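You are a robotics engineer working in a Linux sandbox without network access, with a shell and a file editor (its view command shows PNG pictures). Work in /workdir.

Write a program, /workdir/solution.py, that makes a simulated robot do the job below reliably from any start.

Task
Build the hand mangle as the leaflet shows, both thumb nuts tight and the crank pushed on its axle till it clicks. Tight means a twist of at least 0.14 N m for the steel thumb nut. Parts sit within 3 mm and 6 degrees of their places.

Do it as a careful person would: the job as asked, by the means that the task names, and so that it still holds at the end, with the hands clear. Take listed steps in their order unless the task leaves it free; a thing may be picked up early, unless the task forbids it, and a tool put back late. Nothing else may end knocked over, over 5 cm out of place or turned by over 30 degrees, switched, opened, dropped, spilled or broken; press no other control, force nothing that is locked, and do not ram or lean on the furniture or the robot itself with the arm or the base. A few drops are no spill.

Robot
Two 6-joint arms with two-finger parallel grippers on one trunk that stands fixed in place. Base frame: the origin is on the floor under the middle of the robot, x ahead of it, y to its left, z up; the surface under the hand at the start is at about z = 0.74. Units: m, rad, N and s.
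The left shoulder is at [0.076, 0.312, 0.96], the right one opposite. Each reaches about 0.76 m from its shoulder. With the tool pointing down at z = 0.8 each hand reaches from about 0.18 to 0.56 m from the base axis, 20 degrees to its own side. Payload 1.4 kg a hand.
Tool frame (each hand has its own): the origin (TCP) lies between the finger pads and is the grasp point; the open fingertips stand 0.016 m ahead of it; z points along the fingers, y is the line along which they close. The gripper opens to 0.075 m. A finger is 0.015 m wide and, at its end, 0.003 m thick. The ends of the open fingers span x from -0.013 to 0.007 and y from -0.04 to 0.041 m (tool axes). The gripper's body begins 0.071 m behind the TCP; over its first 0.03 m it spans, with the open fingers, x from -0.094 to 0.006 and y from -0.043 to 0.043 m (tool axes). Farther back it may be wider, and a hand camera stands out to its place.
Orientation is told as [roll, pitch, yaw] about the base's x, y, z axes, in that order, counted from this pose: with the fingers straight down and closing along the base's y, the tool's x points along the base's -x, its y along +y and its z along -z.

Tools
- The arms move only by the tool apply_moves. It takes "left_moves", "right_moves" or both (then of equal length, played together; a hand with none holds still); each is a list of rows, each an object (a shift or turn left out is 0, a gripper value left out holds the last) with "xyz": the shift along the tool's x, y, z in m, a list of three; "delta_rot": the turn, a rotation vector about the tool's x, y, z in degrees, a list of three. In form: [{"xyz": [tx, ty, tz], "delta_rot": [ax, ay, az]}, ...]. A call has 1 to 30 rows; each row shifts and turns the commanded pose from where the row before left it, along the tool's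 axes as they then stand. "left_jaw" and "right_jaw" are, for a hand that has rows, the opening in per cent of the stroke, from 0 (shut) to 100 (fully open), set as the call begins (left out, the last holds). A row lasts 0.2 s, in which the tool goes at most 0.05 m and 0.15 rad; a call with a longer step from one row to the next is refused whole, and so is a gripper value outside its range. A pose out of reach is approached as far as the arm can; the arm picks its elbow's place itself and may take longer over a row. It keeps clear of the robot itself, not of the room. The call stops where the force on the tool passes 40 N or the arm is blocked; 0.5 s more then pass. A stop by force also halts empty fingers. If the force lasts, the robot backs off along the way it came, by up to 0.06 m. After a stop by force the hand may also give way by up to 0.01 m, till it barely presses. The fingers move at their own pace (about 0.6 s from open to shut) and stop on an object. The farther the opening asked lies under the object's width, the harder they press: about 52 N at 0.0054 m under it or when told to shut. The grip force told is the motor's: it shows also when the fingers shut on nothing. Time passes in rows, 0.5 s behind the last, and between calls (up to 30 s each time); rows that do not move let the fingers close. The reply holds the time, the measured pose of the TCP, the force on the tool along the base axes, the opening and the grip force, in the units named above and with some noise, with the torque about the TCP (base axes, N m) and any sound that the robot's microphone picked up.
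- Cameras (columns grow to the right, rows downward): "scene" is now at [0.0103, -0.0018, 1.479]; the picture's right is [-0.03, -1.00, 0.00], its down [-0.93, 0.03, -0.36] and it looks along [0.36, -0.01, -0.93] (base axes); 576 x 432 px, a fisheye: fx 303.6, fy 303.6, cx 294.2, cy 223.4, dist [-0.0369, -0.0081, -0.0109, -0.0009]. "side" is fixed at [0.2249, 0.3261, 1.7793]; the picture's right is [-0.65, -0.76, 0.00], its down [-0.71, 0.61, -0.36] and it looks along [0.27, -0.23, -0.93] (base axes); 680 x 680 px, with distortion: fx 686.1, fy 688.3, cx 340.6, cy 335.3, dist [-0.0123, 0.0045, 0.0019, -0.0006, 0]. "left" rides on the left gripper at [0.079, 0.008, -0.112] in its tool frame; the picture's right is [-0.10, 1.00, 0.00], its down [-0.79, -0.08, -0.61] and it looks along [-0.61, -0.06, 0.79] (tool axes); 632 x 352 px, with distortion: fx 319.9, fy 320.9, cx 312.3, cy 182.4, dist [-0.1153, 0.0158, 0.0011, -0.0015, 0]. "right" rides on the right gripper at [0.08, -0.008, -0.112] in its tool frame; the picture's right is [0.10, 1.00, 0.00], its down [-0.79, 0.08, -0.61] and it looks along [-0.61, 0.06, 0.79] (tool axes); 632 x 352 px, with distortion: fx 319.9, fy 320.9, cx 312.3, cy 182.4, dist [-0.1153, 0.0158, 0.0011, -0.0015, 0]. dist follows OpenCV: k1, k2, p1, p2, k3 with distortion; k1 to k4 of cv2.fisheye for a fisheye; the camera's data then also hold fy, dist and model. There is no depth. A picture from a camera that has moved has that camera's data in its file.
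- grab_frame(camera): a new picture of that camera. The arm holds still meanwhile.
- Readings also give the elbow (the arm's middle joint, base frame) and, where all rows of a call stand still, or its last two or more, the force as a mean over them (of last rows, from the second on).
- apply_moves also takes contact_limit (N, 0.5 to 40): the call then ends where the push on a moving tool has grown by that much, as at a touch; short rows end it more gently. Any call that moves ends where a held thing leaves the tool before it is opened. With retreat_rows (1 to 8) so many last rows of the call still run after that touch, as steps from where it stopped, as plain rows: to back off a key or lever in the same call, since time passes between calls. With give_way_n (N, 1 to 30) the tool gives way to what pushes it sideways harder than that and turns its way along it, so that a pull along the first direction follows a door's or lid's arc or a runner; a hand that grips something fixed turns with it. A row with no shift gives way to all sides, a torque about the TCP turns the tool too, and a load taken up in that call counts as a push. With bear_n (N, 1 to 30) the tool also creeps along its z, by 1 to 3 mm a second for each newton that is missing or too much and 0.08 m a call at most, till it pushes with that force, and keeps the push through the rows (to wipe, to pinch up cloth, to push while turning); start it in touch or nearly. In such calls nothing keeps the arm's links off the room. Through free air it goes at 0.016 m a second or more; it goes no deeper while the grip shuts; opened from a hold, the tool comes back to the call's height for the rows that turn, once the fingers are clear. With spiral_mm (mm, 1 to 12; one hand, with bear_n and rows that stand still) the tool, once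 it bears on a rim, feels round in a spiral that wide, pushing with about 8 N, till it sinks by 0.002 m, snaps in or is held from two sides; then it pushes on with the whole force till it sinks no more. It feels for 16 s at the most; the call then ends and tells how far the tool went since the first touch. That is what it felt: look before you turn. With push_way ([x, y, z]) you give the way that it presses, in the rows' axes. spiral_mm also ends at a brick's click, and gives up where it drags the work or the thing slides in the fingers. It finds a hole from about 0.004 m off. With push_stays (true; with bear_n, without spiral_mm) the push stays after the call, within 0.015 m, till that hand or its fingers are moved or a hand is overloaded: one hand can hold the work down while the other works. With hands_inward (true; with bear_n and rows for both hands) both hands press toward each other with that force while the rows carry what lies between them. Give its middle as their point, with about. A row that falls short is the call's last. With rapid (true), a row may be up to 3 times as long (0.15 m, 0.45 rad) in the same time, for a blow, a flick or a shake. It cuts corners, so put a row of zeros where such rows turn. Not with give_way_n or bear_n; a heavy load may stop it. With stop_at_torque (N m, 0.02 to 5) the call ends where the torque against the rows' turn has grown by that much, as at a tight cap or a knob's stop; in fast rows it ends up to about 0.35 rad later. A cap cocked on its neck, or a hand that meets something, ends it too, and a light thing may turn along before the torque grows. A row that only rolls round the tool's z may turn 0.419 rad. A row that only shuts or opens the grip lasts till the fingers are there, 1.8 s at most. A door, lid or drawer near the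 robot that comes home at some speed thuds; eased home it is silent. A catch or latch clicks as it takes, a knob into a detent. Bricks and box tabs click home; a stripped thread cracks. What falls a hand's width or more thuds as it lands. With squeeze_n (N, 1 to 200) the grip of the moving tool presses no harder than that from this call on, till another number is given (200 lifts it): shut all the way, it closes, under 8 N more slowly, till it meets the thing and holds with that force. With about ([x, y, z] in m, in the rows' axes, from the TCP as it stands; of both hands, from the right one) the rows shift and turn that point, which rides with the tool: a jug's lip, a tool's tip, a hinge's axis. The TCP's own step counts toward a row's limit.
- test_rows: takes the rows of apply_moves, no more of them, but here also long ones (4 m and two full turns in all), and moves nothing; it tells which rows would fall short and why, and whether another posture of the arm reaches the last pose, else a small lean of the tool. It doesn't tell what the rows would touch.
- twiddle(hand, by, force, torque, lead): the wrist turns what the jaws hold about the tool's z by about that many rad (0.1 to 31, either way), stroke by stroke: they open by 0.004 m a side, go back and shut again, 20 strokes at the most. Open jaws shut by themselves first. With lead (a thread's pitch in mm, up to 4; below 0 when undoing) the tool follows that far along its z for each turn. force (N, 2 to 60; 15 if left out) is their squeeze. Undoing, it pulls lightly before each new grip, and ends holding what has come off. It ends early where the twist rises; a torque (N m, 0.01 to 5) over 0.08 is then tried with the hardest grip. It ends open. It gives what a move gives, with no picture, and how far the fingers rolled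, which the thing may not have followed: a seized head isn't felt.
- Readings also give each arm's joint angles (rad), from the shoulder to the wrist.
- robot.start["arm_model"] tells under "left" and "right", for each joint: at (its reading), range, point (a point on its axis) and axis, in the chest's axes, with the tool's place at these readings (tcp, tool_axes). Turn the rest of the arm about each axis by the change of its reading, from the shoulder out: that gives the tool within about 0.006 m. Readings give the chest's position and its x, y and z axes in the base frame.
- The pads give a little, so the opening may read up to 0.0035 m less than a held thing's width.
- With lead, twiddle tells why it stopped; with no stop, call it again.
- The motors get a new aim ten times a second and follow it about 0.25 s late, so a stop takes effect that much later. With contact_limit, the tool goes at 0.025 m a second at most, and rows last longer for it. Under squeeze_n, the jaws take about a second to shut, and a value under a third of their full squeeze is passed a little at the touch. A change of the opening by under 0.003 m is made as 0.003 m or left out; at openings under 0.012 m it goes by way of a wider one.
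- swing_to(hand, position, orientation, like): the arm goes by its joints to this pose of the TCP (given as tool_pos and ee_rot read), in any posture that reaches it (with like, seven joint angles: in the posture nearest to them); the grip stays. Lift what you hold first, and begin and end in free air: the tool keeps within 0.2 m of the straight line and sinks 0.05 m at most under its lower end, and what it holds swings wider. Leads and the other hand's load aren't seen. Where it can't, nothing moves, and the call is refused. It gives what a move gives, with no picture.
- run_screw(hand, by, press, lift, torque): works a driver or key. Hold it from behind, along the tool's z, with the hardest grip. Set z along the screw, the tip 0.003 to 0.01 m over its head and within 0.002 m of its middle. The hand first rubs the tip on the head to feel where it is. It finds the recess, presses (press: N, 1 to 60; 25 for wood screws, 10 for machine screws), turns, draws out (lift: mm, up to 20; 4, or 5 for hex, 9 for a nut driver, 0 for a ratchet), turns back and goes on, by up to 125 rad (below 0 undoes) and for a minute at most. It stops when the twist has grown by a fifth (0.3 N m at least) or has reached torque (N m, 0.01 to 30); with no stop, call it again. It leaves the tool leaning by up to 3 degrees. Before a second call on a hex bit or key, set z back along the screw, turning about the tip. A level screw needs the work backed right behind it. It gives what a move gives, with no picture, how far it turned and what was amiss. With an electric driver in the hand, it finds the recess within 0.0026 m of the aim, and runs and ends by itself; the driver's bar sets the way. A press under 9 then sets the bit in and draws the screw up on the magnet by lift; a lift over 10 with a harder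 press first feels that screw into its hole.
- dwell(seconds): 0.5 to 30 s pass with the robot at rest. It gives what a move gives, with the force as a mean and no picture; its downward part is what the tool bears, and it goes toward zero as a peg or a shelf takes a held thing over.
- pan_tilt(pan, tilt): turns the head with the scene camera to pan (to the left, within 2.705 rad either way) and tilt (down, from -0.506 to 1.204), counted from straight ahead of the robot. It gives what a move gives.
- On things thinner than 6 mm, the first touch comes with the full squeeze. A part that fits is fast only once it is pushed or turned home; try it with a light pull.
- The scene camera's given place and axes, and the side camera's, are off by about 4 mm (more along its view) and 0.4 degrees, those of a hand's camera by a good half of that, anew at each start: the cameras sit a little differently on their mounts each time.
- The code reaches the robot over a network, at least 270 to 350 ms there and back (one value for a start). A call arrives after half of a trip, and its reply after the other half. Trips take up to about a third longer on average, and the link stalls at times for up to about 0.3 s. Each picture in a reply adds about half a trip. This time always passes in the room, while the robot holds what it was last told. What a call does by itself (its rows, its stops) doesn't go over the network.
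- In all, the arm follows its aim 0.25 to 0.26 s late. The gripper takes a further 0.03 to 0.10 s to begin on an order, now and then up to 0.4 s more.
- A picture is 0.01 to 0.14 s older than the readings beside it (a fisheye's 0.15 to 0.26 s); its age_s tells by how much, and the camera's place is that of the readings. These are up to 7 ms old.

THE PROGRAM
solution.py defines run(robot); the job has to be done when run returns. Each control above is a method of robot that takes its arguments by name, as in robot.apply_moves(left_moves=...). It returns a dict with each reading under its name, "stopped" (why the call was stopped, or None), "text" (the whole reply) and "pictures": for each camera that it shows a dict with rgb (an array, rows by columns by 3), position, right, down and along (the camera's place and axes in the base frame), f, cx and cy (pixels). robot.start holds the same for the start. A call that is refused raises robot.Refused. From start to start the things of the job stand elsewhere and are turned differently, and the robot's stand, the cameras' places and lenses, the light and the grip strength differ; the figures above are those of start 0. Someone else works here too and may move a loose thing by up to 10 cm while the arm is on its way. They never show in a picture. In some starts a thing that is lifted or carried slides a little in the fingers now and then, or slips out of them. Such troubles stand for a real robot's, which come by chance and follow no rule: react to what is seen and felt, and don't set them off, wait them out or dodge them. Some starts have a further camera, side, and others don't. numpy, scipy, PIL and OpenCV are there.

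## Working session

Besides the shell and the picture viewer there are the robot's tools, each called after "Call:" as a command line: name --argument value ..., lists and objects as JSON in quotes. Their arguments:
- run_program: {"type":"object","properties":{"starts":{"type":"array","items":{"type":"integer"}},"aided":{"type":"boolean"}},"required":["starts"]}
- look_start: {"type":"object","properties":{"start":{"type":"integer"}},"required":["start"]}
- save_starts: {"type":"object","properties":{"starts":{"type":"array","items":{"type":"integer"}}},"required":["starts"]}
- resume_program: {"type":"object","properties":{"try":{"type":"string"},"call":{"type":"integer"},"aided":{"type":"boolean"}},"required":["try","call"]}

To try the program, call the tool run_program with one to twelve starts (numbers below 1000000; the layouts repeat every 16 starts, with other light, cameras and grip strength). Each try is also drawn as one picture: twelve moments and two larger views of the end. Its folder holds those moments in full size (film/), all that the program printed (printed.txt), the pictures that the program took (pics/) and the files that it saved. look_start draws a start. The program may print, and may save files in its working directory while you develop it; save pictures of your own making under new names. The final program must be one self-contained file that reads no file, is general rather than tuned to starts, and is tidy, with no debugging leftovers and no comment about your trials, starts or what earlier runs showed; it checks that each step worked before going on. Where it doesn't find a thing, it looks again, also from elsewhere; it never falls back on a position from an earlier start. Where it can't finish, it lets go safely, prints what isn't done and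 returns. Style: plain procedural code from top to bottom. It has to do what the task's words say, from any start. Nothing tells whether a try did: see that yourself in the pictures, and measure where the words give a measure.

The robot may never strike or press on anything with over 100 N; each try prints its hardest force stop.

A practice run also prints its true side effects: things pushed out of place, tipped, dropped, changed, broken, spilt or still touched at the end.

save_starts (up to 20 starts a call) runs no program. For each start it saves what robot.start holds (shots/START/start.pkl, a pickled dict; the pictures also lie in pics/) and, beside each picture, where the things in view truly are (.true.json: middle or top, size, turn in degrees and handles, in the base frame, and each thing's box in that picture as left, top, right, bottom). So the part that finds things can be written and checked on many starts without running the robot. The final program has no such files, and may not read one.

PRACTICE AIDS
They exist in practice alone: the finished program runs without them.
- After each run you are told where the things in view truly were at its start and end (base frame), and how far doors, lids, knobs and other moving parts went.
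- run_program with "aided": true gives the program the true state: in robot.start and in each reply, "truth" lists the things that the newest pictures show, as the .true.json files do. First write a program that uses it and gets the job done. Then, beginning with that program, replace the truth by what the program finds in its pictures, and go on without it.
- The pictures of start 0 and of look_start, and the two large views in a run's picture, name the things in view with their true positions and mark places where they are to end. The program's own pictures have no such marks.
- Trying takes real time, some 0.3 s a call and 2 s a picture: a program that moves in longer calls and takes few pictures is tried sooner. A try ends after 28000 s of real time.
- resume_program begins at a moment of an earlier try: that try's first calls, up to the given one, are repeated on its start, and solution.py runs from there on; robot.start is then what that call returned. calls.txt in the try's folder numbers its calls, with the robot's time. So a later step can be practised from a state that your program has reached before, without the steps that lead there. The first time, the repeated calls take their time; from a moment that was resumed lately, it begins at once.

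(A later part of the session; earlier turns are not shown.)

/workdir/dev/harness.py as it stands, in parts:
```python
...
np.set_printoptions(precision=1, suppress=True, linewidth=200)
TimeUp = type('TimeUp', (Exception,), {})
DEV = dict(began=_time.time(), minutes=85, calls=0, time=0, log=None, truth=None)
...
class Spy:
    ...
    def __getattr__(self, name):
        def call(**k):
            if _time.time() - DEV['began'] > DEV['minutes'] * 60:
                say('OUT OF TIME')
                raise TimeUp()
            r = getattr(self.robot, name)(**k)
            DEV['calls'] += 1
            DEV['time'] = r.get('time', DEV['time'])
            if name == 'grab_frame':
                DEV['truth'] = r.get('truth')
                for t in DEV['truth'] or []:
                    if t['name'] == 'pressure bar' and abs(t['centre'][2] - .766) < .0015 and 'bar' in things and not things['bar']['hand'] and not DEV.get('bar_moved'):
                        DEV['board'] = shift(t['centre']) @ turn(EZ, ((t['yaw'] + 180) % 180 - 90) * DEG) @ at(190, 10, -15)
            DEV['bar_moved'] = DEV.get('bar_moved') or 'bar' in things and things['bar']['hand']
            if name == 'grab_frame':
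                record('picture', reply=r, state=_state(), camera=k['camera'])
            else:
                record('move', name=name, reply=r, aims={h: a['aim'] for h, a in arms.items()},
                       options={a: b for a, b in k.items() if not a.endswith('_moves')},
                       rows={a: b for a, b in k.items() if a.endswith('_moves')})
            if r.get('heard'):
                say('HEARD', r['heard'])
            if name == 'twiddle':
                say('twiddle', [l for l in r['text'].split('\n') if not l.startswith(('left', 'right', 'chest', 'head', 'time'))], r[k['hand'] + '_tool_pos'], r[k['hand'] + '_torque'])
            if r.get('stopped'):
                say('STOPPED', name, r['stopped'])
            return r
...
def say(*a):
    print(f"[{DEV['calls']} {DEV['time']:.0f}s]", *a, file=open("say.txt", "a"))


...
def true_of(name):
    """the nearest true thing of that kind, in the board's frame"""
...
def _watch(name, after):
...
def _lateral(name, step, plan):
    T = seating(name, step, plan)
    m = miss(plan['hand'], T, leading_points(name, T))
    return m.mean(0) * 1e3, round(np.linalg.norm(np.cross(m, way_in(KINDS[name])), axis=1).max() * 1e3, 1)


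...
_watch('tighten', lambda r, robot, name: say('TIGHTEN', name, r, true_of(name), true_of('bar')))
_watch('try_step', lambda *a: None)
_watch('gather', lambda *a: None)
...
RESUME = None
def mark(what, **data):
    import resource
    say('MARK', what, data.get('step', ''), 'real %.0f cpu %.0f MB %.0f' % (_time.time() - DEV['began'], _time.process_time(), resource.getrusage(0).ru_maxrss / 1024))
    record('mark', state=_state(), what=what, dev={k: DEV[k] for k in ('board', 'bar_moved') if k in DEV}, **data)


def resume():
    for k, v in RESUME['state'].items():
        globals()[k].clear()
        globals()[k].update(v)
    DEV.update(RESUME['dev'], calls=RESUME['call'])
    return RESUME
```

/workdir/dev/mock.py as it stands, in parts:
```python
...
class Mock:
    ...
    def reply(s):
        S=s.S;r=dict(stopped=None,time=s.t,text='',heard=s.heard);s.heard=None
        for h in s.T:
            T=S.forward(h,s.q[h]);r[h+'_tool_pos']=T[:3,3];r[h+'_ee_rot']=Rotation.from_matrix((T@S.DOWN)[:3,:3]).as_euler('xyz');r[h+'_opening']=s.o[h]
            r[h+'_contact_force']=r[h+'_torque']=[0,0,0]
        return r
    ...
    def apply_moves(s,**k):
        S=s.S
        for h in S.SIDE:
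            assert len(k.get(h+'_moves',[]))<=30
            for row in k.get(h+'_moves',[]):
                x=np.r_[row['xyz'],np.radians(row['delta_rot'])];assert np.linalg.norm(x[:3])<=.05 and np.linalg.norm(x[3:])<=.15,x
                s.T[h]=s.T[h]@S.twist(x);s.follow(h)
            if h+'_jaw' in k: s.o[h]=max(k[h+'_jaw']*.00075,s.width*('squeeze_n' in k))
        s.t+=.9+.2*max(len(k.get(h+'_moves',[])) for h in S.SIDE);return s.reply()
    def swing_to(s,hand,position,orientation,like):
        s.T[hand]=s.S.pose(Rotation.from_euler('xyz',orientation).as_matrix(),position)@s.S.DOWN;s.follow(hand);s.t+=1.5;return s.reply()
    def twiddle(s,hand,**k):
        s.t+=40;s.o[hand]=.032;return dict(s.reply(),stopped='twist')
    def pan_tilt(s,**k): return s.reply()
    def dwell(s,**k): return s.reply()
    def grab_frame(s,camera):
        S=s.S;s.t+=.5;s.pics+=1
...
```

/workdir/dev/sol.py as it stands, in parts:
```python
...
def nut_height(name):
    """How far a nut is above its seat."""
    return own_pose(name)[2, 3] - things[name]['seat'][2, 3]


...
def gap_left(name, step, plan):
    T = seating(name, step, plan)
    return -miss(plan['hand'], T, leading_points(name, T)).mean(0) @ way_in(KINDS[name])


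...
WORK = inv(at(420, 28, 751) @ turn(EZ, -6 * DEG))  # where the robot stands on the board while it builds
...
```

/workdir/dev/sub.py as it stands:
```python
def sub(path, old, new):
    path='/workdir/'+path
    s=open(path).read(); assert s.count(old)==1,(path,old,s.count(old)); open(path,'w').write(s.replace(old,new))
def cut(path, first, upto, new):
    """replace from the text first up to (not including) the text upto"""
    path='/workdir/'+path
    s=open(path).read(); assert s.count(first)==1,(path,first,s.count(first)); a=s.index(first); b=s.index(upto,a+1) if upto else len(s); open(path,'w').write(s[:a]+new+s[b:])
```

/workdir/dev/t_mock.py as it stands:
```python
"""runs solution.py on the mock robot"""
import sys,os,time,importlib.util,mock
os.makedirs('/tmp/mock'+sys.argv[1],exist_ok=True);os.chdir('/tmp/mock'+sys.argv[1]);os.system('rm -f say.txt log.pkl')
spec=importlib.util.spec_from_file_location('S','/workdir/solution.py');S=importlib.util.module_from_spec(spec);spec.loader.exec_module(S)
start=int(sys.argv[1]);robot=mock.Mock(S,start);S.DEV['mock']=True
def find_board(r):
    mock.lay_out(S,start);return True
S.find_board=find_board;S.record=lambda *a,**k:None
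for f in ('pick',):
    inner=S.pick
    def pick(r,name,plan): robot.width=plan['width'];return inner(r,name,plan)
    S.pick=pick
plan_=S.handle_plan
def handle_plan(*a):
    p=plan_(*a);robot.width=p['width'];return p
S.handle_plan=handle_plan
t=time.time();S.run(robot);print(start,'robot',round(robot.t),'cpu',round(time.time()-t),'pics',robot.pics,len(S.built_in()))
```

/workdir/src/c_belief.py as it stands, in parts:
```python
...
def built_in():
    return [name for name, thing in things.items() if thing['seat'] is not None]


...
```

```bash
cd /workdir && cat src/f_planning.py src/g_start.py
```

```text
# ---------------------------------------------------------------- where the parts go, and how to hold them

def pair(kind, z, x=0, flip=0):
    return [(kind, at(x, STUD_Y, z)), (kind, at(-x, -STUD_Y, z) @ turn(EZ, flip))]


# The leaflet's steps, in their order.
SEATS = [('pan', at(z=BASE_TOP)), *pair('frame', BASE_TOP, flip=np.pi), *pair('lower_bearing', 44),
         ('lower_roller', at(z=64.5)), ('upper_roller', at(z=98.5)), *pair('upper_bearing', 100.4), *pair('buffer', 119),
         ('bar', at(z=135)), *pair('nut', 149, STUD_X), ('apron', at(SOCKET_X, 0, BASE_TOP)), ('crank', at(0, -117, 98.5))]
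# How far before its seat a part first meets its guides, and how far before it the fingers may let go (mm).
ENTRY = dict(pan=5.5, frame=138, lower_bearing=72, lower_roller=57.5, upper_roller=23.5, upper_bearing=15.6, buffer=9,
             bar=25, nut=11, apron=14, crank=21)
LET_GO = dict(lower_bearing=(0, 10, 22, 36), upper_bearing=(0, 4, 7), nut=(6.5,), crank=(5,))
SYMMETRY = dict(dict.fromkeys(('pan', 'lower_bearing', 'upper_bearing', 'bar', 'apron'), turns(EZ, 2)),
                frame=turns(EZ, 1), crank=turns(EZ, 1), nut=turns(EZ, 24), upper_roller=turns(EY, 36),
                lower_roller=products(turns(EZ, 2), turns(EY, 36)),
                buffer=products(turns(EZ, 24), about(8 * MM * EZ, turns(EX, 2))))
# A pinch: its point, the line that the fingers close along, the width there, and how much less it is liked.
BEARING_PINCHES = ([((x, 0, z), EY, 26, (z - 9) / 30 + abs(x) / 40) for x in (-5, 0, 5) for z in (9, 12, 15, 18)] +
                   [((0, y, z), EX, 26, .2 + (z - 9) / 30) for y in (-10, 10) for z in (9, 12, 15)])
ROLLER_PINCHES = [((0, y, 0), EX, 34, abs(y) / 120) for y in range(-60, 61, 20)]
PINCHES = dict(
    pan=[((0, y, z), EX, 55.6, abs(y) / 70 + z / 100) for y in range(-60, 61, 20) for z in (12, 16)],
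    frame=[((0, 0, z), EX, 56, .1) for z in (60, 80)] + [((x, 0, z), EY, 15.6, 0) for x in (-18, 18) for z in (55, 70, 82)],
    lower_bearing=BEARING_PINCHES, upper_bearing=BEARING_PINCHES, lower_roller=ROLLER_PINCHES, upper_roller=ROLLER_PINCHES,
    buffer=[((0, 0, z), EY, 20.2, (z - 8) / 20) for z in (8, 10, 12)] + [((0, 0, 8), EZ, 16, .2)],
    bar=[((0, y, z), EX, 54, abs(y) / 150) for y in range(-60, 61, 20) for z in (7, 10)],
    nut=[((0, 0, z), EY, 24, (z - 11) / 30) for z in (11, 13)] + [((0, 0, 8.5), EZ, 17, .3)],
    apron=[((0, y, 51.6), turn(EY, a * DEG)[:3, 0], 39.6, abs(y) / 200 + abs(a) / 100)
           for y in range(-60, 61, 20) for a in (-28, -20, -12, 0, 12, 20, 28)] + [((0, y, 25), EX, 12, .3) for y in (-42, 42)] +
          [((x, y, 51.6), EZ, 8.2, .6) for x in (-15, 15) for y in range(-66, 67, 33)],
    crank=[((0, -15, z), EY, 6.7, .5) for z in (-25, -35)] + [((0, -10.5, 0), EY, 21, .5)] +
          [((0, y, -60), EZ, 24, .1) for y in (-32, -45)] + [((0, -10, 0), EX, 24, 0), ((0, -15, -35), EX, 23.2, 0)],
    board=[((-125, y, z), EY, 42.6, z / 20) for y in ROLLER_JIGS for z in (8.5, 9.5, 10.5, 11.5)] +
          [((x, APRON_JIG, z), EY, 26.8, z / 20) for x in (-27, -15) for z in (8.5, 10, 11.5)])
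PINCH_AT, OPEN_WIDER, RELEASE_WIDER = 10 * MM, 14 * MM, 7 * MM
STUD_BALLS = np.vstack([balls(grid([STUD_X * s], [STUD_Y * s], np.arange(STUD_TOP - 2, 60, -5)) * MM, 4) for s in BOTH])
HANDLE_ROOM = box((-95, 30), (APRON_JIG - 32, APRON_JIG + 32), (0, 60), 'brown')
grasp_lists = {}


def grasps(kind):
    """The tool poses in a shape's frame at which the fingers fit round it, with widths and dislikes."""
    if kind not in grasp_lists:
        rows = []
        for point, axis, width, dislike in PINCHES[kind]:
            ways = products(bend(EY, axis), turns(EY, 36), turns(EZ, 2))
            G = at(*point) @ ways @ shift(-PINCH_AT * EZ)
            fits = np.min([clearance(G @ shift(-back * EZ), hand_balls(min(width * MM + OPEN_WIDER, .075)),
                                     [(SHAPES[kind], at())], .005) for back in (0, .015)], axis=0) > .002
            fits &= clearance(G, finger_balls(width * MM + .002), [(SHAPES[kind], at())], .005) > -.0005
            rows += [(g, width * MM, dislike) for g in G[fits]]
        grasp_lists[kind] = [np.array(column) for column in zip(*rows)]
    return grasp_lists[kind]


def way_in(kind):
    return EY if kind == 'crank' else -EZ


def seat_poses(kind, seat):
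    """The like poses of a part in its seat. The crank is put on hanging down, so that it does not swing."""
    return seat @ (turn(EY, np.arange(-30, 31, 10) * DEG) if kind == 'crank' else SYMMETRY[kind])


def filling(step):
    """The part that is in a step's seat, if any."""
    kind, seat = SEATS[step]
    return next((name for name in built_in() if KINDS[name] == kind and things[name]['seat'][1, 3] * seat[1, 3] > -.002), None)


def ease(hand, T, openings, posed, later=None):
    """Rates runs of tool poses T[run, step]: 1 for ample reach and room, below 0 where it can't be done.
    With later, the board is thought of as moved by that pose."""
    room = joints(hand, T if later is None else later @ T, False)[1].min(1)
    score = np.minimum(room - .03, 0) - 1
    for step in range(T.shape[1]):
        live = (room > .03) & (score > 0 if step else True)
        for opening in np.unique(openings[live, step]):
            i = np.flatnonzero(live & (openings[:, step] == opening))
            gap = clearance(T[i, step], BODY_BALLS, posed, .01) / .01
            clear = T[i[gap > 0], step]
            fingers = np.minimum(clearance(clear, finger_balls(opening), posed, .004),
                                 clearance(inv(clear) @ own_pose('base'), STUD_BALLS, finger_bodies(opening), .004))
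            gap[gap > 0] = np.minimum(gap[gap > 0], fingers / .004)
            score[i] = np.minimum(score[i], gap) if step else np.minimum(gap, (room[i] - .03) / .12)
    return np.where(score > 0, score * luck(hand, T[:, 0]), score)


def pick_ease(hand, T, width, posed, later=None):
    """Rates taking hold at the tool poses T: coming in along the fingers, and lifting."""
    runs = np.stack([T, T @ at(z=-25), at(z=18) @ T, at(z=38) @ T], 1)
    return ease(hand, runs, np.minimum(width[:, None] + [OPEN_WIDER, OPEN_WIDER, 0, 0], .075), posed, later)


def seat_ease(hand, kind, T, width, posed, later=None):
    """Rates the tool poses T at a part's seat, and tells how far before the seat to let go."""
    scores, drops, way = [], np.array(LET_GO.get(kind, [0])) * MM, way_in(kind)
    for drop in drops:
        end, entry = shift(-way * drop) @ T, shift(-way * (ENTRY[kind] + 14) * MM) @ T
        runs = np.stack([end, end @ at(z=-25), shift(-way * (ENTRY[kind] * MM + drop) / 2) @ T, entry], 1)
        score = ease(hand, runs, width[:, None] + [RELEASE_WIDER, RELEASE_WIDER, 0, 0], posed, later)
        scores.append(np.where(score > 0, score * (1 - drop / .05), score))
    return np.max(scores, axis=0), drops[np.argmax(scores, axis=0)]


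def surroundings(but, later=None, built=0):
    """The obstacles but some; with built, as they will be when so many steps are done."""
    back = at() if later is None else inv(later)
    posed = [(ROOM, back @ table()), (TRUNK, back @ stand())] + [(SHAPES['board'], at())] * ('board' not in but)
    done = [kind for kind, seat in SEATS[:built]]
    posed += [(bulk_of(name), own_pose(name)) for name, thing in things.items() if name not in but and not thing['hand']
              and (thing['seat'] is not None or KINDS[name] not in done or KINDS[name] == KINDS[but[0]])]
    return posed + [(SHAPES[kind], own_pose('base') @ seat) for step, (kind, seat) in enumerate(SEATS[:built]) if not filling(step)]


def pick_table(hand, name, later=None):
    """For each grasp: its rating where the thing lies now, and the best of its like tool poses."""
    G, width, dislike = grasps(KINDS[name])
    T = (own_pose(name) @ SYMMETRY[KINDS[name]])[None] @ G[:, None]
    score = np.full(T.shape[:2], -1.)
    down = T[..., 2, 2] < -.2
    score[down] = pick_ease(hand, T[down], np.broadcast_to(width[:, None], down.shape)[down], surroundings([name], later), later)
    best = (score - .2 * strain(hand, T, later)).argmax(1)
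    return score[np.arange(len(G)), best], T[np.arange(len(G)), best]


def strain(hand, T, later=None):
    """How far the wrist is from its middle, and the tool from pointing down."""
    q = joints(hand, T if later is None else later @ T, False)[0]
    return .15 * q[..., 5] ** 2 + .3 * (q[..., 4] - np.pi / 2) ** 2 + 1 + T[..., 2, 2]


def seat_table(hand, name, step, later=None):
    """For each grasp: its rating at the step's seat, the best of its like tool poses, and the gap to let go at."""
    kind, seat = SEATS[step]
    G, width, dislike = grasps(kind)
    T = seat_poses(kind, own_pose('base') @ seat)[None] @ G[:, None]
    score, drop = np.full(T.shape[:2], -1.), np.zeros(T.shape[:2])
    down = T[..., 2, 2] < dict(nut=-.93, apron=.1).get(kind, -.2)
    if kind == 'nut':  # with the wrist over the stud, the nut can be turned without the arm swinging round it
        down &= T[..., 2, 0] < -.1
    score[down], drop[down] = seat_ease(hand, kind, T[down], np.broadcast_to(width[:, None], down.shape)[down],
                                        surroundings([name], later, step), later)
    best = np.arange(len(G)), (score - .2 * strain(hand, T, later)).argmax(1)
    return score[best], T[best], drop[best]


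def together(*scores):
    low = np.min(scores, axis=0)
    return np.where(low > 0, np.sqrt(np.abs(low)) + .3 * np.mean(scores, axis=0), low - 5)


def direct_plan(name, step, later=None):
    """The best way to take a thing from where it lies straight to the step's seat."""
    G, width, dislike = grasps(KINDS[name])
    plans = []
    for hand in SIDE:
        taking, take = pick_table(hand, name, later)
        setting, goal, drop = seat_table(hand, name, step, later)
        score = together(taking, setting) - .5 * dislike - .1 * strain(hand, goal, later) - .05 * strain(hand, take, later)
        j = score.argmax()
        plans.append(dict(score=score[j], hand=hand, take=inv(own_pose(name)) @ take[j], width=width[j],
                          goal=goal[j], grasp=G[j], drop=drop[j], lean=0))
    return max(plans, key=lambda plan: plan['score'])


def grounded(kind, T):
    return shift(-((T[..., 2, :3] @ SHAPES[kind]['V'].T).min(-1) + T[..., 2, 3])[..., None] * EZ) @ T


def rests(kind):
    """The poses in which a shape stands firmly on a flat top, the usual one first."""
    tipped = dict(crank=[90], apron=[0, 73.9, -73.9], nut=[0, 45]).get(kind, [0])
    T = turn(EY, np.array(tipped + [angle for angle in (0, 90, 180, 270) if angle not in tipped]) * DEG)
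    T = grounded(kind, T[:-1] if kind in ('nut', 'buffer') else np.array([*T, *turn(EX, [np.pi / 2, -np.pi / 2])]))
    P = move(T, SKIN[kind])
    aside = np.where(P[..., 2:] < .0016, (P - P.mean(1, keepdims=True)) @ turns(EZ, 12)[:, :3, 0].T, -1).max(1).min(1)
    return T[(aside > .14 * P[..., 2].mean(1)) | (np.arange(len(T)) == 0)]


def flat_ease(T, width):
    """Rates tool poses by the hand's room over a flat top at height 0."""
    def room(B):
        return (T[..., 2, :3] @ B[:, :3].T + T[..., 2, 3:] - B[:, 3]).min(-1)
    fingers = room(balls([finger['V'] for finger in FINGERS.values()], 0)) - np.abs(T[..., 2, 1]) * (width + OPEN_WIDER) / 2
    return np.minimum(np.minimum(room(BODY_BALLS) / .01, fingers / .004), 1)


def reach_ease(hand, T, later=None):
    room = joints(hand, T if later is None else later @ T, False)[1]
    return np.minimum((room - .06) / .15, 1)


def free_places(name, rest):
    """Poses on the board in which a thing would lie well clear of the others."""
    kind = KINDS[name]
    centred = shift(-move(rest, SHAPES[kind]['mid']) * [1, 1, 0])
    T = products(shift(grid(np.arange(-200, 61, 32), np.arange(-330, 320, 32), [0]) * MM), turns(EZ, 12), centred)
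    points = move(rest, skin(bulk_of(name)['pieces'], max(8, SHAPES[kind]['radius'] / MM / 4)))
    P = move(T, points) / MM
    T = T[((P[..., 0] > BOARD_X[0] + 20) & (P[..., 0] < BOARD_X[1] - 5) & (P[..., 1] > BOARD_Y[0] + 8) & (P[..., 1] < BOARD_Y[1] - 8)).all(1)]
    jigs = dict(SHAPES['board'], pieces=SHAPES['board']['pieces'][1:] + [HANDLE_ROOM])
    gap = np.minimum(clearance(T, balls(points, 0), [(jigs, at())], .02) * 2, clearance(T, balls(points, 0), surroundings([name])[3:], .04))
    return T[gap > .012], gap[gap > .012] / .04


def staging_plan(name, step, later=None):
    """The best way to lay a thing down anew so that it can go to its seat from there, or be set upright."""
    kind = KINDS[name]
    G, width, dislike = grasps(kind)
    tilts = np.array([0, -10, 10, -20, 20] if SHAPES[kind]['radius'] < .03 else [0]) * DEG
    R = rests(kind)
    # put_down[rest, tilt, grasp]: the tool's pose as the thing, tilted about the line of the pinch, touches the top
    put_down = grounded(kind, R[:, None, None] @ G @ turn(EY, tilts)[:, None] @ inv(G)) @ G
    putting = np.minimum(flat_ease(put_down, width), np.where(np.abs(put_down[..., 2, 1]) < .6, 1 - np.abs(tilts)[:, None] * 1.8, -1))
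    lying = flat_ease(R[:, None] @ G, width)
    taking, take = zip(*(pick_table(hand, name) for hand in SIDE))
    setting = np.array([seat_table(hand, name, step, later)[0] for hand in SIDE])
    # onwards[rest, hand, grasp]: how well it goes on from there, to the seat or else to a further rest
    onwards = together(*np.broadcast_arrays(lying[:, None], setting)) - .7 * (np.arange(len(R)) > 0)[:, None, None]
    links = together(*np.broadcast_arrays(lying[:, None], putting.max(1)))
    for _ in range(2):
        onwards[1:] = np.maximum(onwards, (links + onwards.max((1, 2))[:, None] - 3).max(1)[:, None])[1:]
    hands, plans = list(SIDE), []
    for r, (rest, onward) in enumerate(zip(R, onwards)):
        now = together(*np.broadcast_arrays(np.array(taking), putting[r].max(0))) - .5 * dislike
        if now.max() < -4 or onward.max() < -4:
            continue
        places, roomy = free_places(name, rest)
        if not len(places):
            continue
        ranked, then = [], None if r else later
        for liking, poses, moved in ((now, put_down[r, putting[r].argmax(0), np.arange(len(G))], None), (onward - .5 * dislike, rest @ G, then)):
            options = [(h, j) for h in range(2) for j in peaks(liking[h], np.c_[G[:, :3, 1:3].reshape(-1, 6), G[:, :3, 3] * 10], .2, 7) if liking[h, j] > -4]
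            T = np.array([places @ poses[j] for h, j in options])
            score = np.array([liking[h, j] + 1.5 * reach_ease(hands[h], t, moved) - .1 * strain(hands[h], t, moved) for (h, j), t in zip(options, T)])
            ranked.append((np.array(options)[score.argmax(0)], T[score.argmax(0), np.arange(len(places))], score.max(0)))
        (first, goal, a), (second, again, b) = ranked
        far = np.linalg.norm(places[:, :3, 3] - middle(name), axis=1)
        total = a + .7 * b + (1.5 if kind == 'apron' else .7) * roomy - .6 * far - world['staged'].count((name, r)) * (1.5 if r else .5)
        for i in peaks(total, places[:, :2, [0, 3]].reshape(-1, 4) * [.05, 1, .05, 1], .02, 25):
            (h, j), (k, m) = first[i], second[i]
            here = pick_ease(hands[h], at(z=1) @ goal[i][None], width[[j]], surroundings([name]))[0]
            next_time = pick_ease(hands[k], again[i][None], width[[m]], surroundings([name], then), then)[0]
            plans.append(dict(score=total[i] + together(here) + .2 * together(next_time), possible=here > 0, hand=hands[h],
                              take=inv(own_pose(name)) @ take[h][j], width=width[j], goal=goal[i], grasp=G[j],
                              rest=places[i] @ rest, label=(name, r)))
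    return max((plan for plan in plans if plan['possible']), key=lambda plan: plan['score'], default=None)


def putting_plan(name):
    """The best place for a held thing as it now lies in the fingers; failing that, where it was taken from."""
    hand, kind = things[name]['hand'], KINDS[name]
    grasp, origin = inv(own_pose(name)), arms[hand]['origin']
    options = []
    if kind in ('lower_roller', 'upper_roller', 'bar'):
        lying = products(JIG_PLACES[name], turns(EZ, 2), SYMMETRY[kind])
        options.append((lying, np.ones(len(lying))))
    for r, rest in enumerate(rests(kind) if 'roller' not in kind else []):
        places, roomy = free_places(name, rest)
        lying = rest @ SYMMETRY[kind]
        lying = lying[(flat_ease(lying @ grasp, origin['width']) - (lying @ grasp)[:, 2, 2]).argmax()]
        options.append((places @ lying, .7 * roomy + 2 * flat_ease(lying @ grasp, origin['width']) - 2 - (r > 0)))
    lying, liking = (np.concatenate(column) for column in zip(*options))
    T = lying @ grasp
    liking += 1.5 * reach_ease(hand, T) + luck(hand, T) - .3 * strain(hand, T) - np.linalg.norm(T[:, :3, 3] - middle(name), axis=1)
    some = peaks(liking, np.c_[T[:, :3, 3], T[:, :3, 0] * .05], .015, 40)
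    score = pick_ease(hand, at(z=1) @ T[some], np.full(len(some), origin['width']), surroundings([name]))
    best = some[(together(score) + liking[some]).argmax()]
    return dict(origin, goal=T[best], grasp=grasp, rest=lying[best]) if score.max() > 0 else origin


def handle_plan(hand, later, but=()):
    """The best hold on a jig for one hand to move the board by later, with some things thought away."""
    G, width, dislike = grasps('board')
    own = np.flatnonzero((G[:, 1, 3] * SIDE[hand] > 0) & (G[:, 2, 2] < -.2))
    G, width = G[own], width[own]
    runs, openings = np.stack([G, G @ at(z=-25), G], 1), width[:, None] + [OPEN_WIDER, OPEN_WIDER, 0]
    scores = [ease(hand, runs, openings, surroundings([*but, 'board'], moved), moved) for moved in (None, later)]
    # the command has to lead the soft wrist by much, and must still be within the joints' range
    q = joints(hand, np.array([G, later @ G]), False)[0]
    lead = pressing(hand, q, 12 * (unit(move(later, G[0, :3, 3]) - G[0, :3, 3]) + EZ))
    spare = np.minimum(np.minimum(q + lead - Q_LOW, Q_HIGH - q - lead).min((0, 2)), 0)
    j = (together(*scores) - dislike[own] + 3 * spare - np.abs(lead).max((0, 2))).argmax()
    return dict(score=together(*scores)[j], take=G[j], width=width[j])


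# ---------------------------------------------------------------- finding the kit

JIG_PLACES = dict(
    frame_1=at(FRAME_JIGS[0], 195) @ turn(EZ, np.pi / 2), frame_2=at(FRAME_JIGS[1], 195) @ turn(EZ, np.pi / 2),
    lower_roller=at(-65, ROLLER_JIGS[0], 17) @ turn(EZ, -np.pi / 2), upper_roller=at(-65, ROLLER_JIGS[1], 17) @ turn(EZ, -np.pi / 2),
    bar=at(*BAR_JIG, 8))


def find_board(robot):
    """Finds the board with the head camera."""
    for tilt in (1.1, .95, 1.2):
        note(robot.pan_tilt(pan=0, tilt=tilt))
        note(robot.dwell(seconds=.5))
        pic = take_picture(robot, 'scene')
        forget('head', spread(4, 8))
        forget('stand', np.array([60, 80, 4, .1, .1, 100]) * 1e-3)
        put('base', at(), spread(.01, .01))
        for name, T in JIG_PLACES.items():
            put(name, T, spread(1, 15) * ON_FLAT)
        if digest(pic, 20000)['match'] > .35:
            return True
    return False


SURVEY = np.array([(x, y, 0) for x, y in ((-60, 140), (-110, 290), (-245, 310), (-245, 170), (-245, 20), (-70, -130), (-245, -130),
                                          (-245, -270), (-245, -390), (-100, -385), (30, -400), (70, -260))]) * MM


def survey(robot):
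    """Looks over the whole board, left hand first."""
    for target in SURVEY:
        view(robot, target, .22 if target[0] < -.1 else .26, ['left' if target[1] > -.05 else 'right'])
    return True


def find(robot, name):
    """Looks round until a thing is found, beginning where it was last."""
    beside = np.array([[-.1, .43, 0], [-.1, -.47, 0], [.11, -.4, 0], [.09, .2, 0], [.09, -.1, 0]])
    targets = np.vstack([SURVEY, move(table(), beside)])
    if name in world['last']:
        last = move(world['last'][name], shape_of(name)['mid'])
        targets = np.vstack([[last] * 2, targets[np.argsort(np.linalg.norm(targets - last, axis=1))]])
    for count, target in enumerate([*targets, *targets]):
        askew = .6 * (-1) ** (count + count // len(targets))
        vote = discover(name, album)
        if .05 < vote < .7:
            place = middle(name)
            del things[name]
            view(robot, place, .19 + SHAPES[KINDS[name]]['radius'] / 2, askew=askew)
            vote = discover(name, album)
        if vote > (.35 if count < len(targets) else .2):
            return True
        things.pop(name, None)
        view(robot, target, .24, askew=askew)
    return False


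def find_all(robot):
    """Finds the things whose place is not known, the large ones first. Tells whether all are found."""
    return all([name in things or find(robot, name) for name in sorted(KINDS, key=lambda name: -shape_of(name)['radius'])])
```

```bash
cd /workdir && cat src/b_shapes.py && cat dev/t_h.py dev/t_s.py
```

```text
# ---------------------------------------------------------------- shapes, made of convex pieces

GLOSSY = ('steel', 'grey')


def hull(points, colour, blunt=0):
    """A convex piece. The edges of a blunt one are rounded and count for less in a picture."""
    V = np.array(points, float) * MM
    H = ConvexHull(V)
    planes, face = np.unique(H.equations.round(7) + 0., axis=0, return_inverse=True)
    edges = [(*V[np.delete(corners, k)], planes[face[i], :3], planes[face[j], :3])
             for i, corners in enumerate(H.simplices) for k, j in enumerate(H.neighbors[i])
             if i < j and planes[face[i], :3] @ planes[face[j], :3] < 0.9999]
    V = V[H.vertices]
    mid = (V.min(0) + V.max(0)) / 2
    return dict(V=V, planes=planes, edges=edges, colour=colour, blunt=blunt, faces=H.points[H.simplices],
                mid=mid, radius=np.linalg.norm(V - mid, axis=1).max())


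def box(x, y, z, colour, blunt=0):
    return hull(grid(x, y, z), colour, blunt)


def circle(r, h, centre=(0, 0), axis=2, n=28):
    a = np.arange(n) * 2 * np.pi / n
    return np.roll(np.c_[centre[0] + r * np.cos(a), centre[1] + r * np.sin(a), np.full(n, h)], axis + 1, axis=1)


def rod(profile, colour, centre=(0, 0), axis=2):
    return hull(np.vstack([circle(r, h, centre, axis) for r, h in profile]), colour)


def outside(pieces, P):
    """How far the points P lie outside the pieces, at least."""
    return np.min([(P @ c['planes'][:, :3].T + c['planes'][:, 3]).max(-1) for c in pieces], axis=0)


def shape(pieces, holes=(), step=3):
    """Pieces with points along their edges. A row of 'edges' holds place, direction, the two faces' normals,
    weight, sort (0 a corner, 1 a crease, 2 the rim of a hole, 3 a line on a round surface), spacing and gloss."""
    rows = []
    for c in pieces:
        for a, b, m, n in c['edges']:
            length = np.linalg.norm(b - a)
            count = max(1, round(min(length / MM / step, 6 + length / MM / step / 2)))
            rows += [np.r_[a + (t + .5) / count * (b - a), (b - a) / length, m, n, 1 / (1 + c['blunt']),
                           3 * (m @ n > .93), length / count, c['colour'] in GLOSSY] for t in range(count)]
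    E = np.array(rows)
    out, side = unit(E[:, 6:9] + E[:, 9:12]), unit(E[:, 6:9] - E[:, 9:12])
    over, left, right = (outside(pieces, E[:, :3] + 2e-4 * d) < 0 for d in (out, side, -side))
    crease = over & (left != right) & (E[:, 13] == 0)
    E[crease, 13] = 1
    E = E[crease | ~(over | left | right)]
    for r, h, centre, axis, sign in holes:
        C = circle(r, h, centre, axis, 16) * MM
        normal, outward = np.eye(3)[axis] * sign, unit(C - C.mean(0))
        E = np.vstack([E, np.c_[C, np.cross(normal, outward), [normal] * 16, -outward, [[1, 2, r * MM * .4, 0]] * 16]])
    V = np.vstack([c['V'] for c in pieces])
    mid = (V.min(0) + V.max(0)) / 2
    return dict(pieces=pieces, edges=E, V=V, mid=mid, radius=np.linalg.norm(V - mid, axis=1).max())


def skin(pieces, step):
    """Points all over the pieces' surfaces, about step mm apart."""
    P = [c['V'] for c in pieces]
    for corners in np.concatenate([c['faces'] for c in pieces]):
        n = int(np.linalg.norm(corners - np.roll(corners, 1, 0), axis=1).max() / MM / step * 2) + 1
        w = grid(np.arange(n + 1), np.arange(n + 1))
        w = w[w.sum(1) <= n] / n
        P.append(np.c_[w, 1 - w.sum(1)] @ corners)
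    P = np.vstack(P)
    P = P[outside(pieces, P) > -1e-5]
    P = P[np.argsort(-np.linalg.norm(P - P.mean(0), axis=1))]
    return P[np.unique(np.floor(P / MM / step + .5), axis=0, return_index=True)[1]]


BOTH = (1, -1)
BOARD_X, BOARD_Y, TABLE_X, TABLE_Z = (-249, 99), (-384.5, 361.3), -285, -11
FRAME_JIGS, ROLLER_JIGS, APRON_JIG, BAR_JIG = (-20, 55), (341, 277), -255, (-190, -10)
STUD_X, STUD_Y, STUD_TOP, BASE_TOP, FRAME_TOP, SOCKET_X = 17.5, 97, 160, 22, 116, -55


def board_shape():
    P = [box(BOARD_X, BOARD_Y, (TABLE_Z, 0), 'brown')]
    for s in BOTH:
        P += [box((x + 9 * s, x + 15.8 * s), (171, 219), (0, 12), 'wood') for x in FRAME_JIGS]
        P += [box((-65 + 52 * e, -65 + 68 * e), (y + 16.4 * s, y + 21.3 * s), (0, 8), 'wood')
              for y in ROLLER_JIGS for e in BOTH]
        P += [box((-15 + 61 * s, -15 + 68.6 * s), (-30, 30), (0, 7), 'wood'),
              box((-45, 15), (131.2 * s, 138.7 * s), (0, 7), 'wood'),
              box((-35, 35), (APRON_JIG + 6.6 * s, APRON_JIG + 13.4 * s), (0, 12.2), 'wood')]
    return shape(P, step=4)


def base_shape():
    P = [box((-75, 44), (-129, 129), (0, BASE_TOP), 'wood', 9)]
    for s in BOTH:
        P += [hull([(x, STUD_Y * s + e * y, BASE_TOP + z) for x in (-27, 27)
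                    for y, z in ((8.6, 0), (14, 0), (14, 6), (10.4, 6), (8.6, 3))], 'green', 1) for e in BOTH]
        P += [box((28.8 * s, 31.5 * s), (-50, 50), (BASE_TOP, 27), 'wood', 1),
              box((SOCKET_X + 6.7 * s, SOCKET_X + 12.9 * s), (-58, 58), (BASE_TOP, 36), 'wood'),
              box((SOCKET_X - 6.7, SOCKET_X + 6.7), (50.7 * s, 58 * s), (BASE_TOP, 36), 'wood'),
              rod([(3, BASE_TOP), (3.1, STUD_TOP - 2), (1.8, STUD_TOP)], 'steel', (STUD_X * s, STUD_Y * s))]
    return shape(P)


def frame_shape():
    P = [box((7.2 * s, 28 * s), (-7.8, 7.8), (0, 94), 'green') for s in BOTH]
    return shape(P + [box((-7.2, 7.2), (-7.8, 7.8), (0, 22), 'green')], [(3.7, 94, (STUD_X, 0), 2, 1)], 2)


def bearing_shape(colour, upper):
    """An H of two flanges and a web with a V groove; the upper one is upside down and has a pin."""
    P = []
    cheek = ((13, 0), (9.8, 0), (8.5, 3), (8.5, 15.7), (9.8, 18.7), (13, 18.7))
    for s in BOTH:
        parts = [[(s * x, y, z) for y in (-13, 13) for x, z in ((0, 0), (5.3, 0), (6.6, 3), (6.6, 18.7), (0, 12.1))]]
        parts += [[(s * x, e * y, z) for y, z in cheek for x in (13, 6.6 if z else 5.3)] for e in BOTH]
        P += [hull([(x, y, 18.7 - z if upper else z) for x, y, z in part], colour) for part in parts]
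    if upper:
        P.append(rod([(4, 18.7), (4, 25.7), (2.5, 27.7)], colour))
    return shape(P, step=1.5)


def roller_shape(colour, long_end):
    return shape([rod([(17, -83), (17, 83)], colour, axis=1)] +
                 [rod([(6, 83 * s), (6, (end - 1.5) * s), (4.5, end * s)], 'steel', axis=1)
                  for s, end in ((1, 115), (-1, long_end))], step=2.5)


def pan_shape():
    P = [box((-26.2, 26.2), (-79.2, 79.2), (0, 1.5), 'grey')]
    corner = ((26.2, 76.8), (27.8, 76.8), (26.6, 79.6), (23.8, 80.8), (23.8, 79.2))
    for s in BOTH:
        P += [box((26.2 * s, 27.8 * s), (-76.8, 76.8), (0, 18), 'grey'), box((-23.8, 23.8), (79.2 * s, 80.8 * s), (0, 18), 'grey')]
        P += [hull([(s * x, e * y, z) for x, y in corner for z in (0, 18)], 'grey', 3) for e in BOTH]
    return shape(P)


def finger_shape(s):
    knuckle = [(x, s * y, -11) for x in (-26, 6.5) for y in (0, 7.5)]
    tip = [(x, s * y, 16) for x in (-6.5, 6.5) for y in (0, 2.8)]
    root = [(x, s * y, z) for x in (-72, 6.5) for y in (4.4, 25) for z in (-53, -62)]
    return shape([hull(tip + knuckle, 'black'), hull(knuckle + root, 'black', 3)])


SHAPES = dict(
    board=board_shape(), base=base_shape(), frame=frame_shape(), pan=pan_shape(),
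    lower_bearing=bearing_shape('brass', False), upper_bearing=bearing_shape('black', True),
    lower_roller=roller_shape('cream', 115), upper_roller=roller_shape('blue', 138),
    buffer=shape([rod([(8.9, 0), (10.1, 6), (10.1, 10), (8.9, 16)], 'red')],
                 [(4.6, 16, (0, 0), 2, 1), (4.6, 0, (0, 0), 2, -1)], 1.5),
    bar=shape([box((-27, 27), (-112, 112), (0, 14), 'wood')],
              [(3.8, 14, (STUD_X * s, STUD_Y * s), 2, 1) for s in BOTH]),
    nut=shape([rod([(6, 0), (6, 6)], 'steel'), rod([(12, 6), (12, 17)], 'steel')],
              [(3.3, 17, (0, 0), 2, 1), (3.3, 0, (0, 0), 2, -1)], 1.5),
    apron=shape([box((-6, 6), (-50, 50), (0, 47.5), 'wood'), box((-19.7, 19.7), (-74.7, 74.7), (47.5, 55.7), 'wood', 1)]),
    crank=shape([rod([(12, 0), (12, -21)], 'red', axis=1), box((-11.6, 11.6), (-18.4, -11.7), (-71.4, -9.6), 'red', 1),
                 rod([(12, -18.4), (12, -58), (10, -60)], 'wood', (-60, 0), 1)], [(7.6, 0, (0, 0), 1, 1)], 2))
FINGERS = {s: finger_shape(s) for s in BOTH}
PALM = shape([box((-94, 8), (-48, 48), (-101, -64), 'black')], step=50)
WRIST = shape([rod([(40, -101), (52, -150), (52, -260)], 'black', (-44, 0)), box((0, 100), (-18, 18), (-140, -104), 'black')], step=900)
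FOREARM = shape([hull([(x, y, x / 4 + z) for x in (-40, 290) for y in (-48, 48) for z in (-55, 55)], 'white')], step=900)
HAND_ZONE = shape([box((-130, 135), (-88, 88), (-290, -65), 'white'),
                   hull([*grid((-130, 45), (-88, 88), [-65]), *grid((-40, 40), (-70, 70), [45])], 'white')], step=900)
LEAFLET = hull([(x + z * .25, y, z) for x in (122, 300) for y in (-290, 330) for z in (-11, 320)], 'white')
ROOM = shape([box((-280, 900), (-900, 900), (-60, TABLE_Z), 'wood'), LEAFLET,
              box((-280, 400), (-900, -500), (-11, 45), 'white')], step=900)
UNKNOWN = shape([box((-290, 120), (-460, 400), (-11, 35), 'white')], step=900)
APRON_ZONE = shape([box((-23, 23), (-78, 78), (0, 59), 'wood')], step=900)
TRUNK = shape([box((-200, 170), (-440, 440), (787, 864), 'black'), box((-200, 70), (-80, 80), (0, 1600), 'black')] +
              [box((0, 116), (252 * s, 348 * s), (840, 1010), 'black') for s in BOTH], step=900)


"""feasibility for a board pose: jig parts, seats, handles"""
import sys,time;sys.path.insert(0,'/workdir/dev')
from sol import *
import sol,mock,pickle
np.set_printoptions(precision=2,suppress=True,linewidth=200)
def setup(start):
    begin(pickle.load(open(f'/workdir/shots/{start}/start.pkl','rb')));mock.lay_out(sol,start);world['home']=stand()
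if __name__=='__main__':
  for x,y,yaw in eval(sys.argv[1]):
    W=inv(at(x,y,751)@turn(EZ,yaw*DEG));setup(0);later=stand()@inv(W)
    hs=[handle_plan(h,later,[n for n in loose() if not in_jig(n)])['score'] for h in SIDE]
    world['stand']=W;out=[];t=time.time()
    for k,L in dict(lower_bearing=[(-110,100,40),(-120,-60,-70)],upper_bearing=[(-150,200,10),(-120,30,80)],buffer=[(-100,150,0),(-150,-330,0)],nut=[(-70,-180,0),(-200,-300,0)]).items():
        for i,(a,b,c) in enumerate(L): put(f'{k}_{i+1}',at(a,b)@turn(EZ,c*DEG),spread(1,1))
    for step,(kind,seat) in enumerate(SEATS):
        name=[n for n in KINDS if KINDS[n]==kind and n not in built_in()][0]
        s='%s '%kind[:1+6*('_' in kind)]+'/'.join('%.1f'%max(seat_table(h,name,step)[0].max(),-.1) for h in SIDE)
        if name in JIG_PLACES or name in('crank','pan','apron'):
            p=direct_plan(name,step);s+='(%s %.2f)'%(p['hand'][0],max(p['score'],-1))
        put(name,seat,spread(1,1),seat=seat);out.append(s.replace('-0.1','-'))
    print(x,y,yaw,'handles',np.array(hs),' '.join(out),flush=True)
from t_h import *
setup(6);later=stand()@inv(WORK)
put('apron',at(-104,-170)@turn(EZ,1),spread(1,1))
name='nut_1'
for yaw in (0,.5,1,1.57,2.5,3.5,4.5,5.5):
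  put(name,at(-200,-330,12)@turn(EZ,yaw)@turn(EY,np.pi/2)@at(z=-8),spread(1,1))
  for k in range(3):
    t=time.time();p=staging_plan(name,13,later)
    print(yaw,k,'%.2f'%p['score'],p['rest'][:3,3]*1e3,p['rest'][2,:3],p['take'][:3,2],p['goal'][:3,2])
    put(name,p['rest'],spread(1,1))
    if p['rest'][2,2]>.9:break
```

```bash
cd /workdir && cat > dev/x_second.py <<'EOF'


_drag_board, _run, _next_job, _persist = drag_board, run, next_job, persist


def drag_board(robot, goal, tolerance):
    DEV['homing'] = goal is not WORK
    mark('drag' if goal is WORK else 'home', step=0 if goal is WORK else 99)
    r = _drag_board(robot, goal, tolerance)
    robot.grab_frame(camera='scene')
    return r


def next_job():
    job = _next_job()
    mark('step', step=job and (job[2:] or ('press',))[0])
    return job


def persist(robot, attempts, action, *arguments):
    def told(*a):
        try:
            return action(*a)
        except (LookupError, ValueError):
            say('TROUBLE', traceback.format_exc()[-700:])
            raise
        except robot.Refused as e:
            say('REFUSED', str(e)[:300])
            raise
    return _persist(robot, attempts, told, *arguments)


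_prepare = prepare


def prepare(robot):
    if RESUME:
        R = resume()
        return None if R['what'] != 'drag' or persist(robot, 3, drag_board, WORK, .006) else 'drag'
    return _prepare(robot)


def run(robot):
    try:
        _run(Spy(robot))
        mark('end')
    except TimeUp:
        print('time up', len(built_in()))
    except Exception:
        say(traceback.format_exc())
        print('crash', traceback.format_exc()[-200:])
        if DEV.get('mock'):
            raise
EOF
cd dev && PYTHONPATH=. python3 - <<'EOF'
from sub import *
sub('dev/harness.py', "TimeUp = type('TimeUp', (Exception,), {})", "TimeUp = type('TimeUp', (Exception,), {})")
sub('dev/harness.py', """            if name == 'twiddle':
                say('twiddle', [l for l in r['text'].split('\\n') if not l.startswith(('left', 'right', 'chest', 'head', 'time'))], r[k['hand'] + '_tool_pos'], r[k['hand'] + '_torque'])
""", """            DEV['reply'] = r if name != 'grab_frame' else DEV.get('reply')
            if 'stop_at_torque' in k:
                DEV['twist'] = r
            if name == 'apply_moves' and 'out of reach' in r['text']:
                say('SHORT', [l for l in r['text'].split('\\n') if 'out of reach' in l][0][:150])
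""")
sub('dev/harness.py', "_watch('try_step'", """_watch('stroke', lambda r, robot, hand, name, fine: say(' stroke', int(fine), '%.2f' % r[0], r[1], 'tq', np.array(DEV['twist'][hand + '_torque']) * 100, 'F', np.array(DEV['twist'][hand + '_contact_force']), 'o %.1f' % (DEV['twist'][hand + '_opening'] * 1e3), 'h %.1f' % (nut_height(name) * 1e3), true_of(name)))
_watch('slide_in', lambda r, robot, name, step, plan: say(' slid in %.1f' % (gap_left(name, step, plan) * 1e3), *_lateral(name, step, plan)))
_watch('putting_plan', lambda p, name: say(' putting', name, p['rest'][:3, 3] * 1e3, p['rest'][2, :3]))
_watch('check_below', lambda r, robot, step: say(' checked below', step, len(built_in())))
_watch('try_step'""")
sub('dev/harness.py', "    say('MARK', what", "    say('MARK', what")
sub('dev/mock.py', """        s.t+=.9+.2*max(len(k.get(h+'_moves',[])) for h in S.SIDE);return s.reply()""",
"""        s.t+=.9+.2*max(len(k.get(h+'_moves',[])) for h in S.SIDE)
        if 'stop_at_torque' in k:
            s.strokes=getattr(s,'strokes',0)+1
            if s.strokes%11 in (9,10) or s.strokes>22: return dict(s.reply(),stopped='the torque grew')
        if 'left_moves' in k and 'right_moves' in k and 'crank' in S.built_in():
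            s.pushes=getattr(s,'pushes',0)+1
            if s.pushes==3: s.heard='a snap'
        return s.reply()""")
sub('dev/t_mock.py', "plan_=S.handle_plan", """tighten_=S.tighten
def tighten(r,name): robot.width=.024;return tighten_(r,name)
S.tighten=tighten
plan_=S.handle_plan""")
EOF
cd /workdir && cat dev/mkresume.py | head -30; ./mk dev/harness.py dev/x_second.py; cd dev; time python3 t_h.py "[(420,28,-6),(430,28,-6),(440,28,-6)]"
```

```text
"""mkresume.py run start [call]: lists the marks of a run, or writes dev/resume.py holding the state of the mark at that call"""
import sys,pickle,base64,zlib,logs
L=[r for r in logs.read(sys.argv[1],sys.argv[2]) if r['kind']=='mark']
if len(sys.argv)<4:
    print([(r['call'],r['what'],r.get('step')) for r in L])
else:
    r=[r for r in L if r['call']==int(sys.argv[3])][-1]
    open('resume.py','w').write("\nimport base64, zlib\nRESUME = pickle.loads(zlib.decompress(base64.b64decode(%r)))\n"%base64.b64encode(zlib.compress(pickle.dumps(r))))
    print(r['call'],r['what'],r.get('step'))
2869 solution.py
420 28 -6 handles [1.3 1.3] p 0.7/0.7(r 0.32) f 1.0/1.0(l 1.26) f 1.0/1.0(l 1.21) lower_b 1.0/1.0 lower_b 0.9/1.0 lower_r 1.0/1.0(l 1.28) upper_r 1.0/1.0(l 0.92) upper_b 0.9/0.8 upper_b 0.9/0.9 b 1.0/0.9 b 1.0/1.0 b 1.0/1.0(l 1.06) n 0.9/- n 0.9/0.9 a 1.0/1.0(r 1.10) c 0.9/0.9(r 0.63)
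430 28 -6 handles [1.3 1.3] p 0.7/0.5(r 0.32) f 1.0/1.0(l 1.26) f 1.0/1.0(l 1.21) lower_b 1.0/1.0 lower_b 0.9/1.0 lower_r 1.0/1.0(l 1.28) upper_r 1.0/1.0(l 0.92) upper_b 0.9/0.8 upper_b 0.9/0.9 b 1.0/0.9 b 1.0/1.0 b 1.0/1.0(r 1.28) n 0.9/- n 0.9/0.9 a 1.0/1.0(r 1.10) c 0.9/0.9(r 0.63)
440 28 -6 handles [1.3 1.3] p 0.7/0.3(r 0.32) f 1.0/1.0(l 1.26) f 1.0/1.0(l 1.20) lower_b 1.0/1.0 lower_b 0.9/0.9 lower_r 1.0/1.0(l 1.28) upper_r 1.0/1.0(l 1.00) upper_b 0.9/0.8 upper_b 0.9/0.9 b 1.0/0.9 b 0.9/1.0 b 1.0/1.0(r 1.28) n 0.9/- n 0.9/0.9 a 1.0/1.0(r 1.10) c 0.9/0.9(r 0.71)
real	0m26.873s
user	0m26.343s
sys	0m0.300s
```

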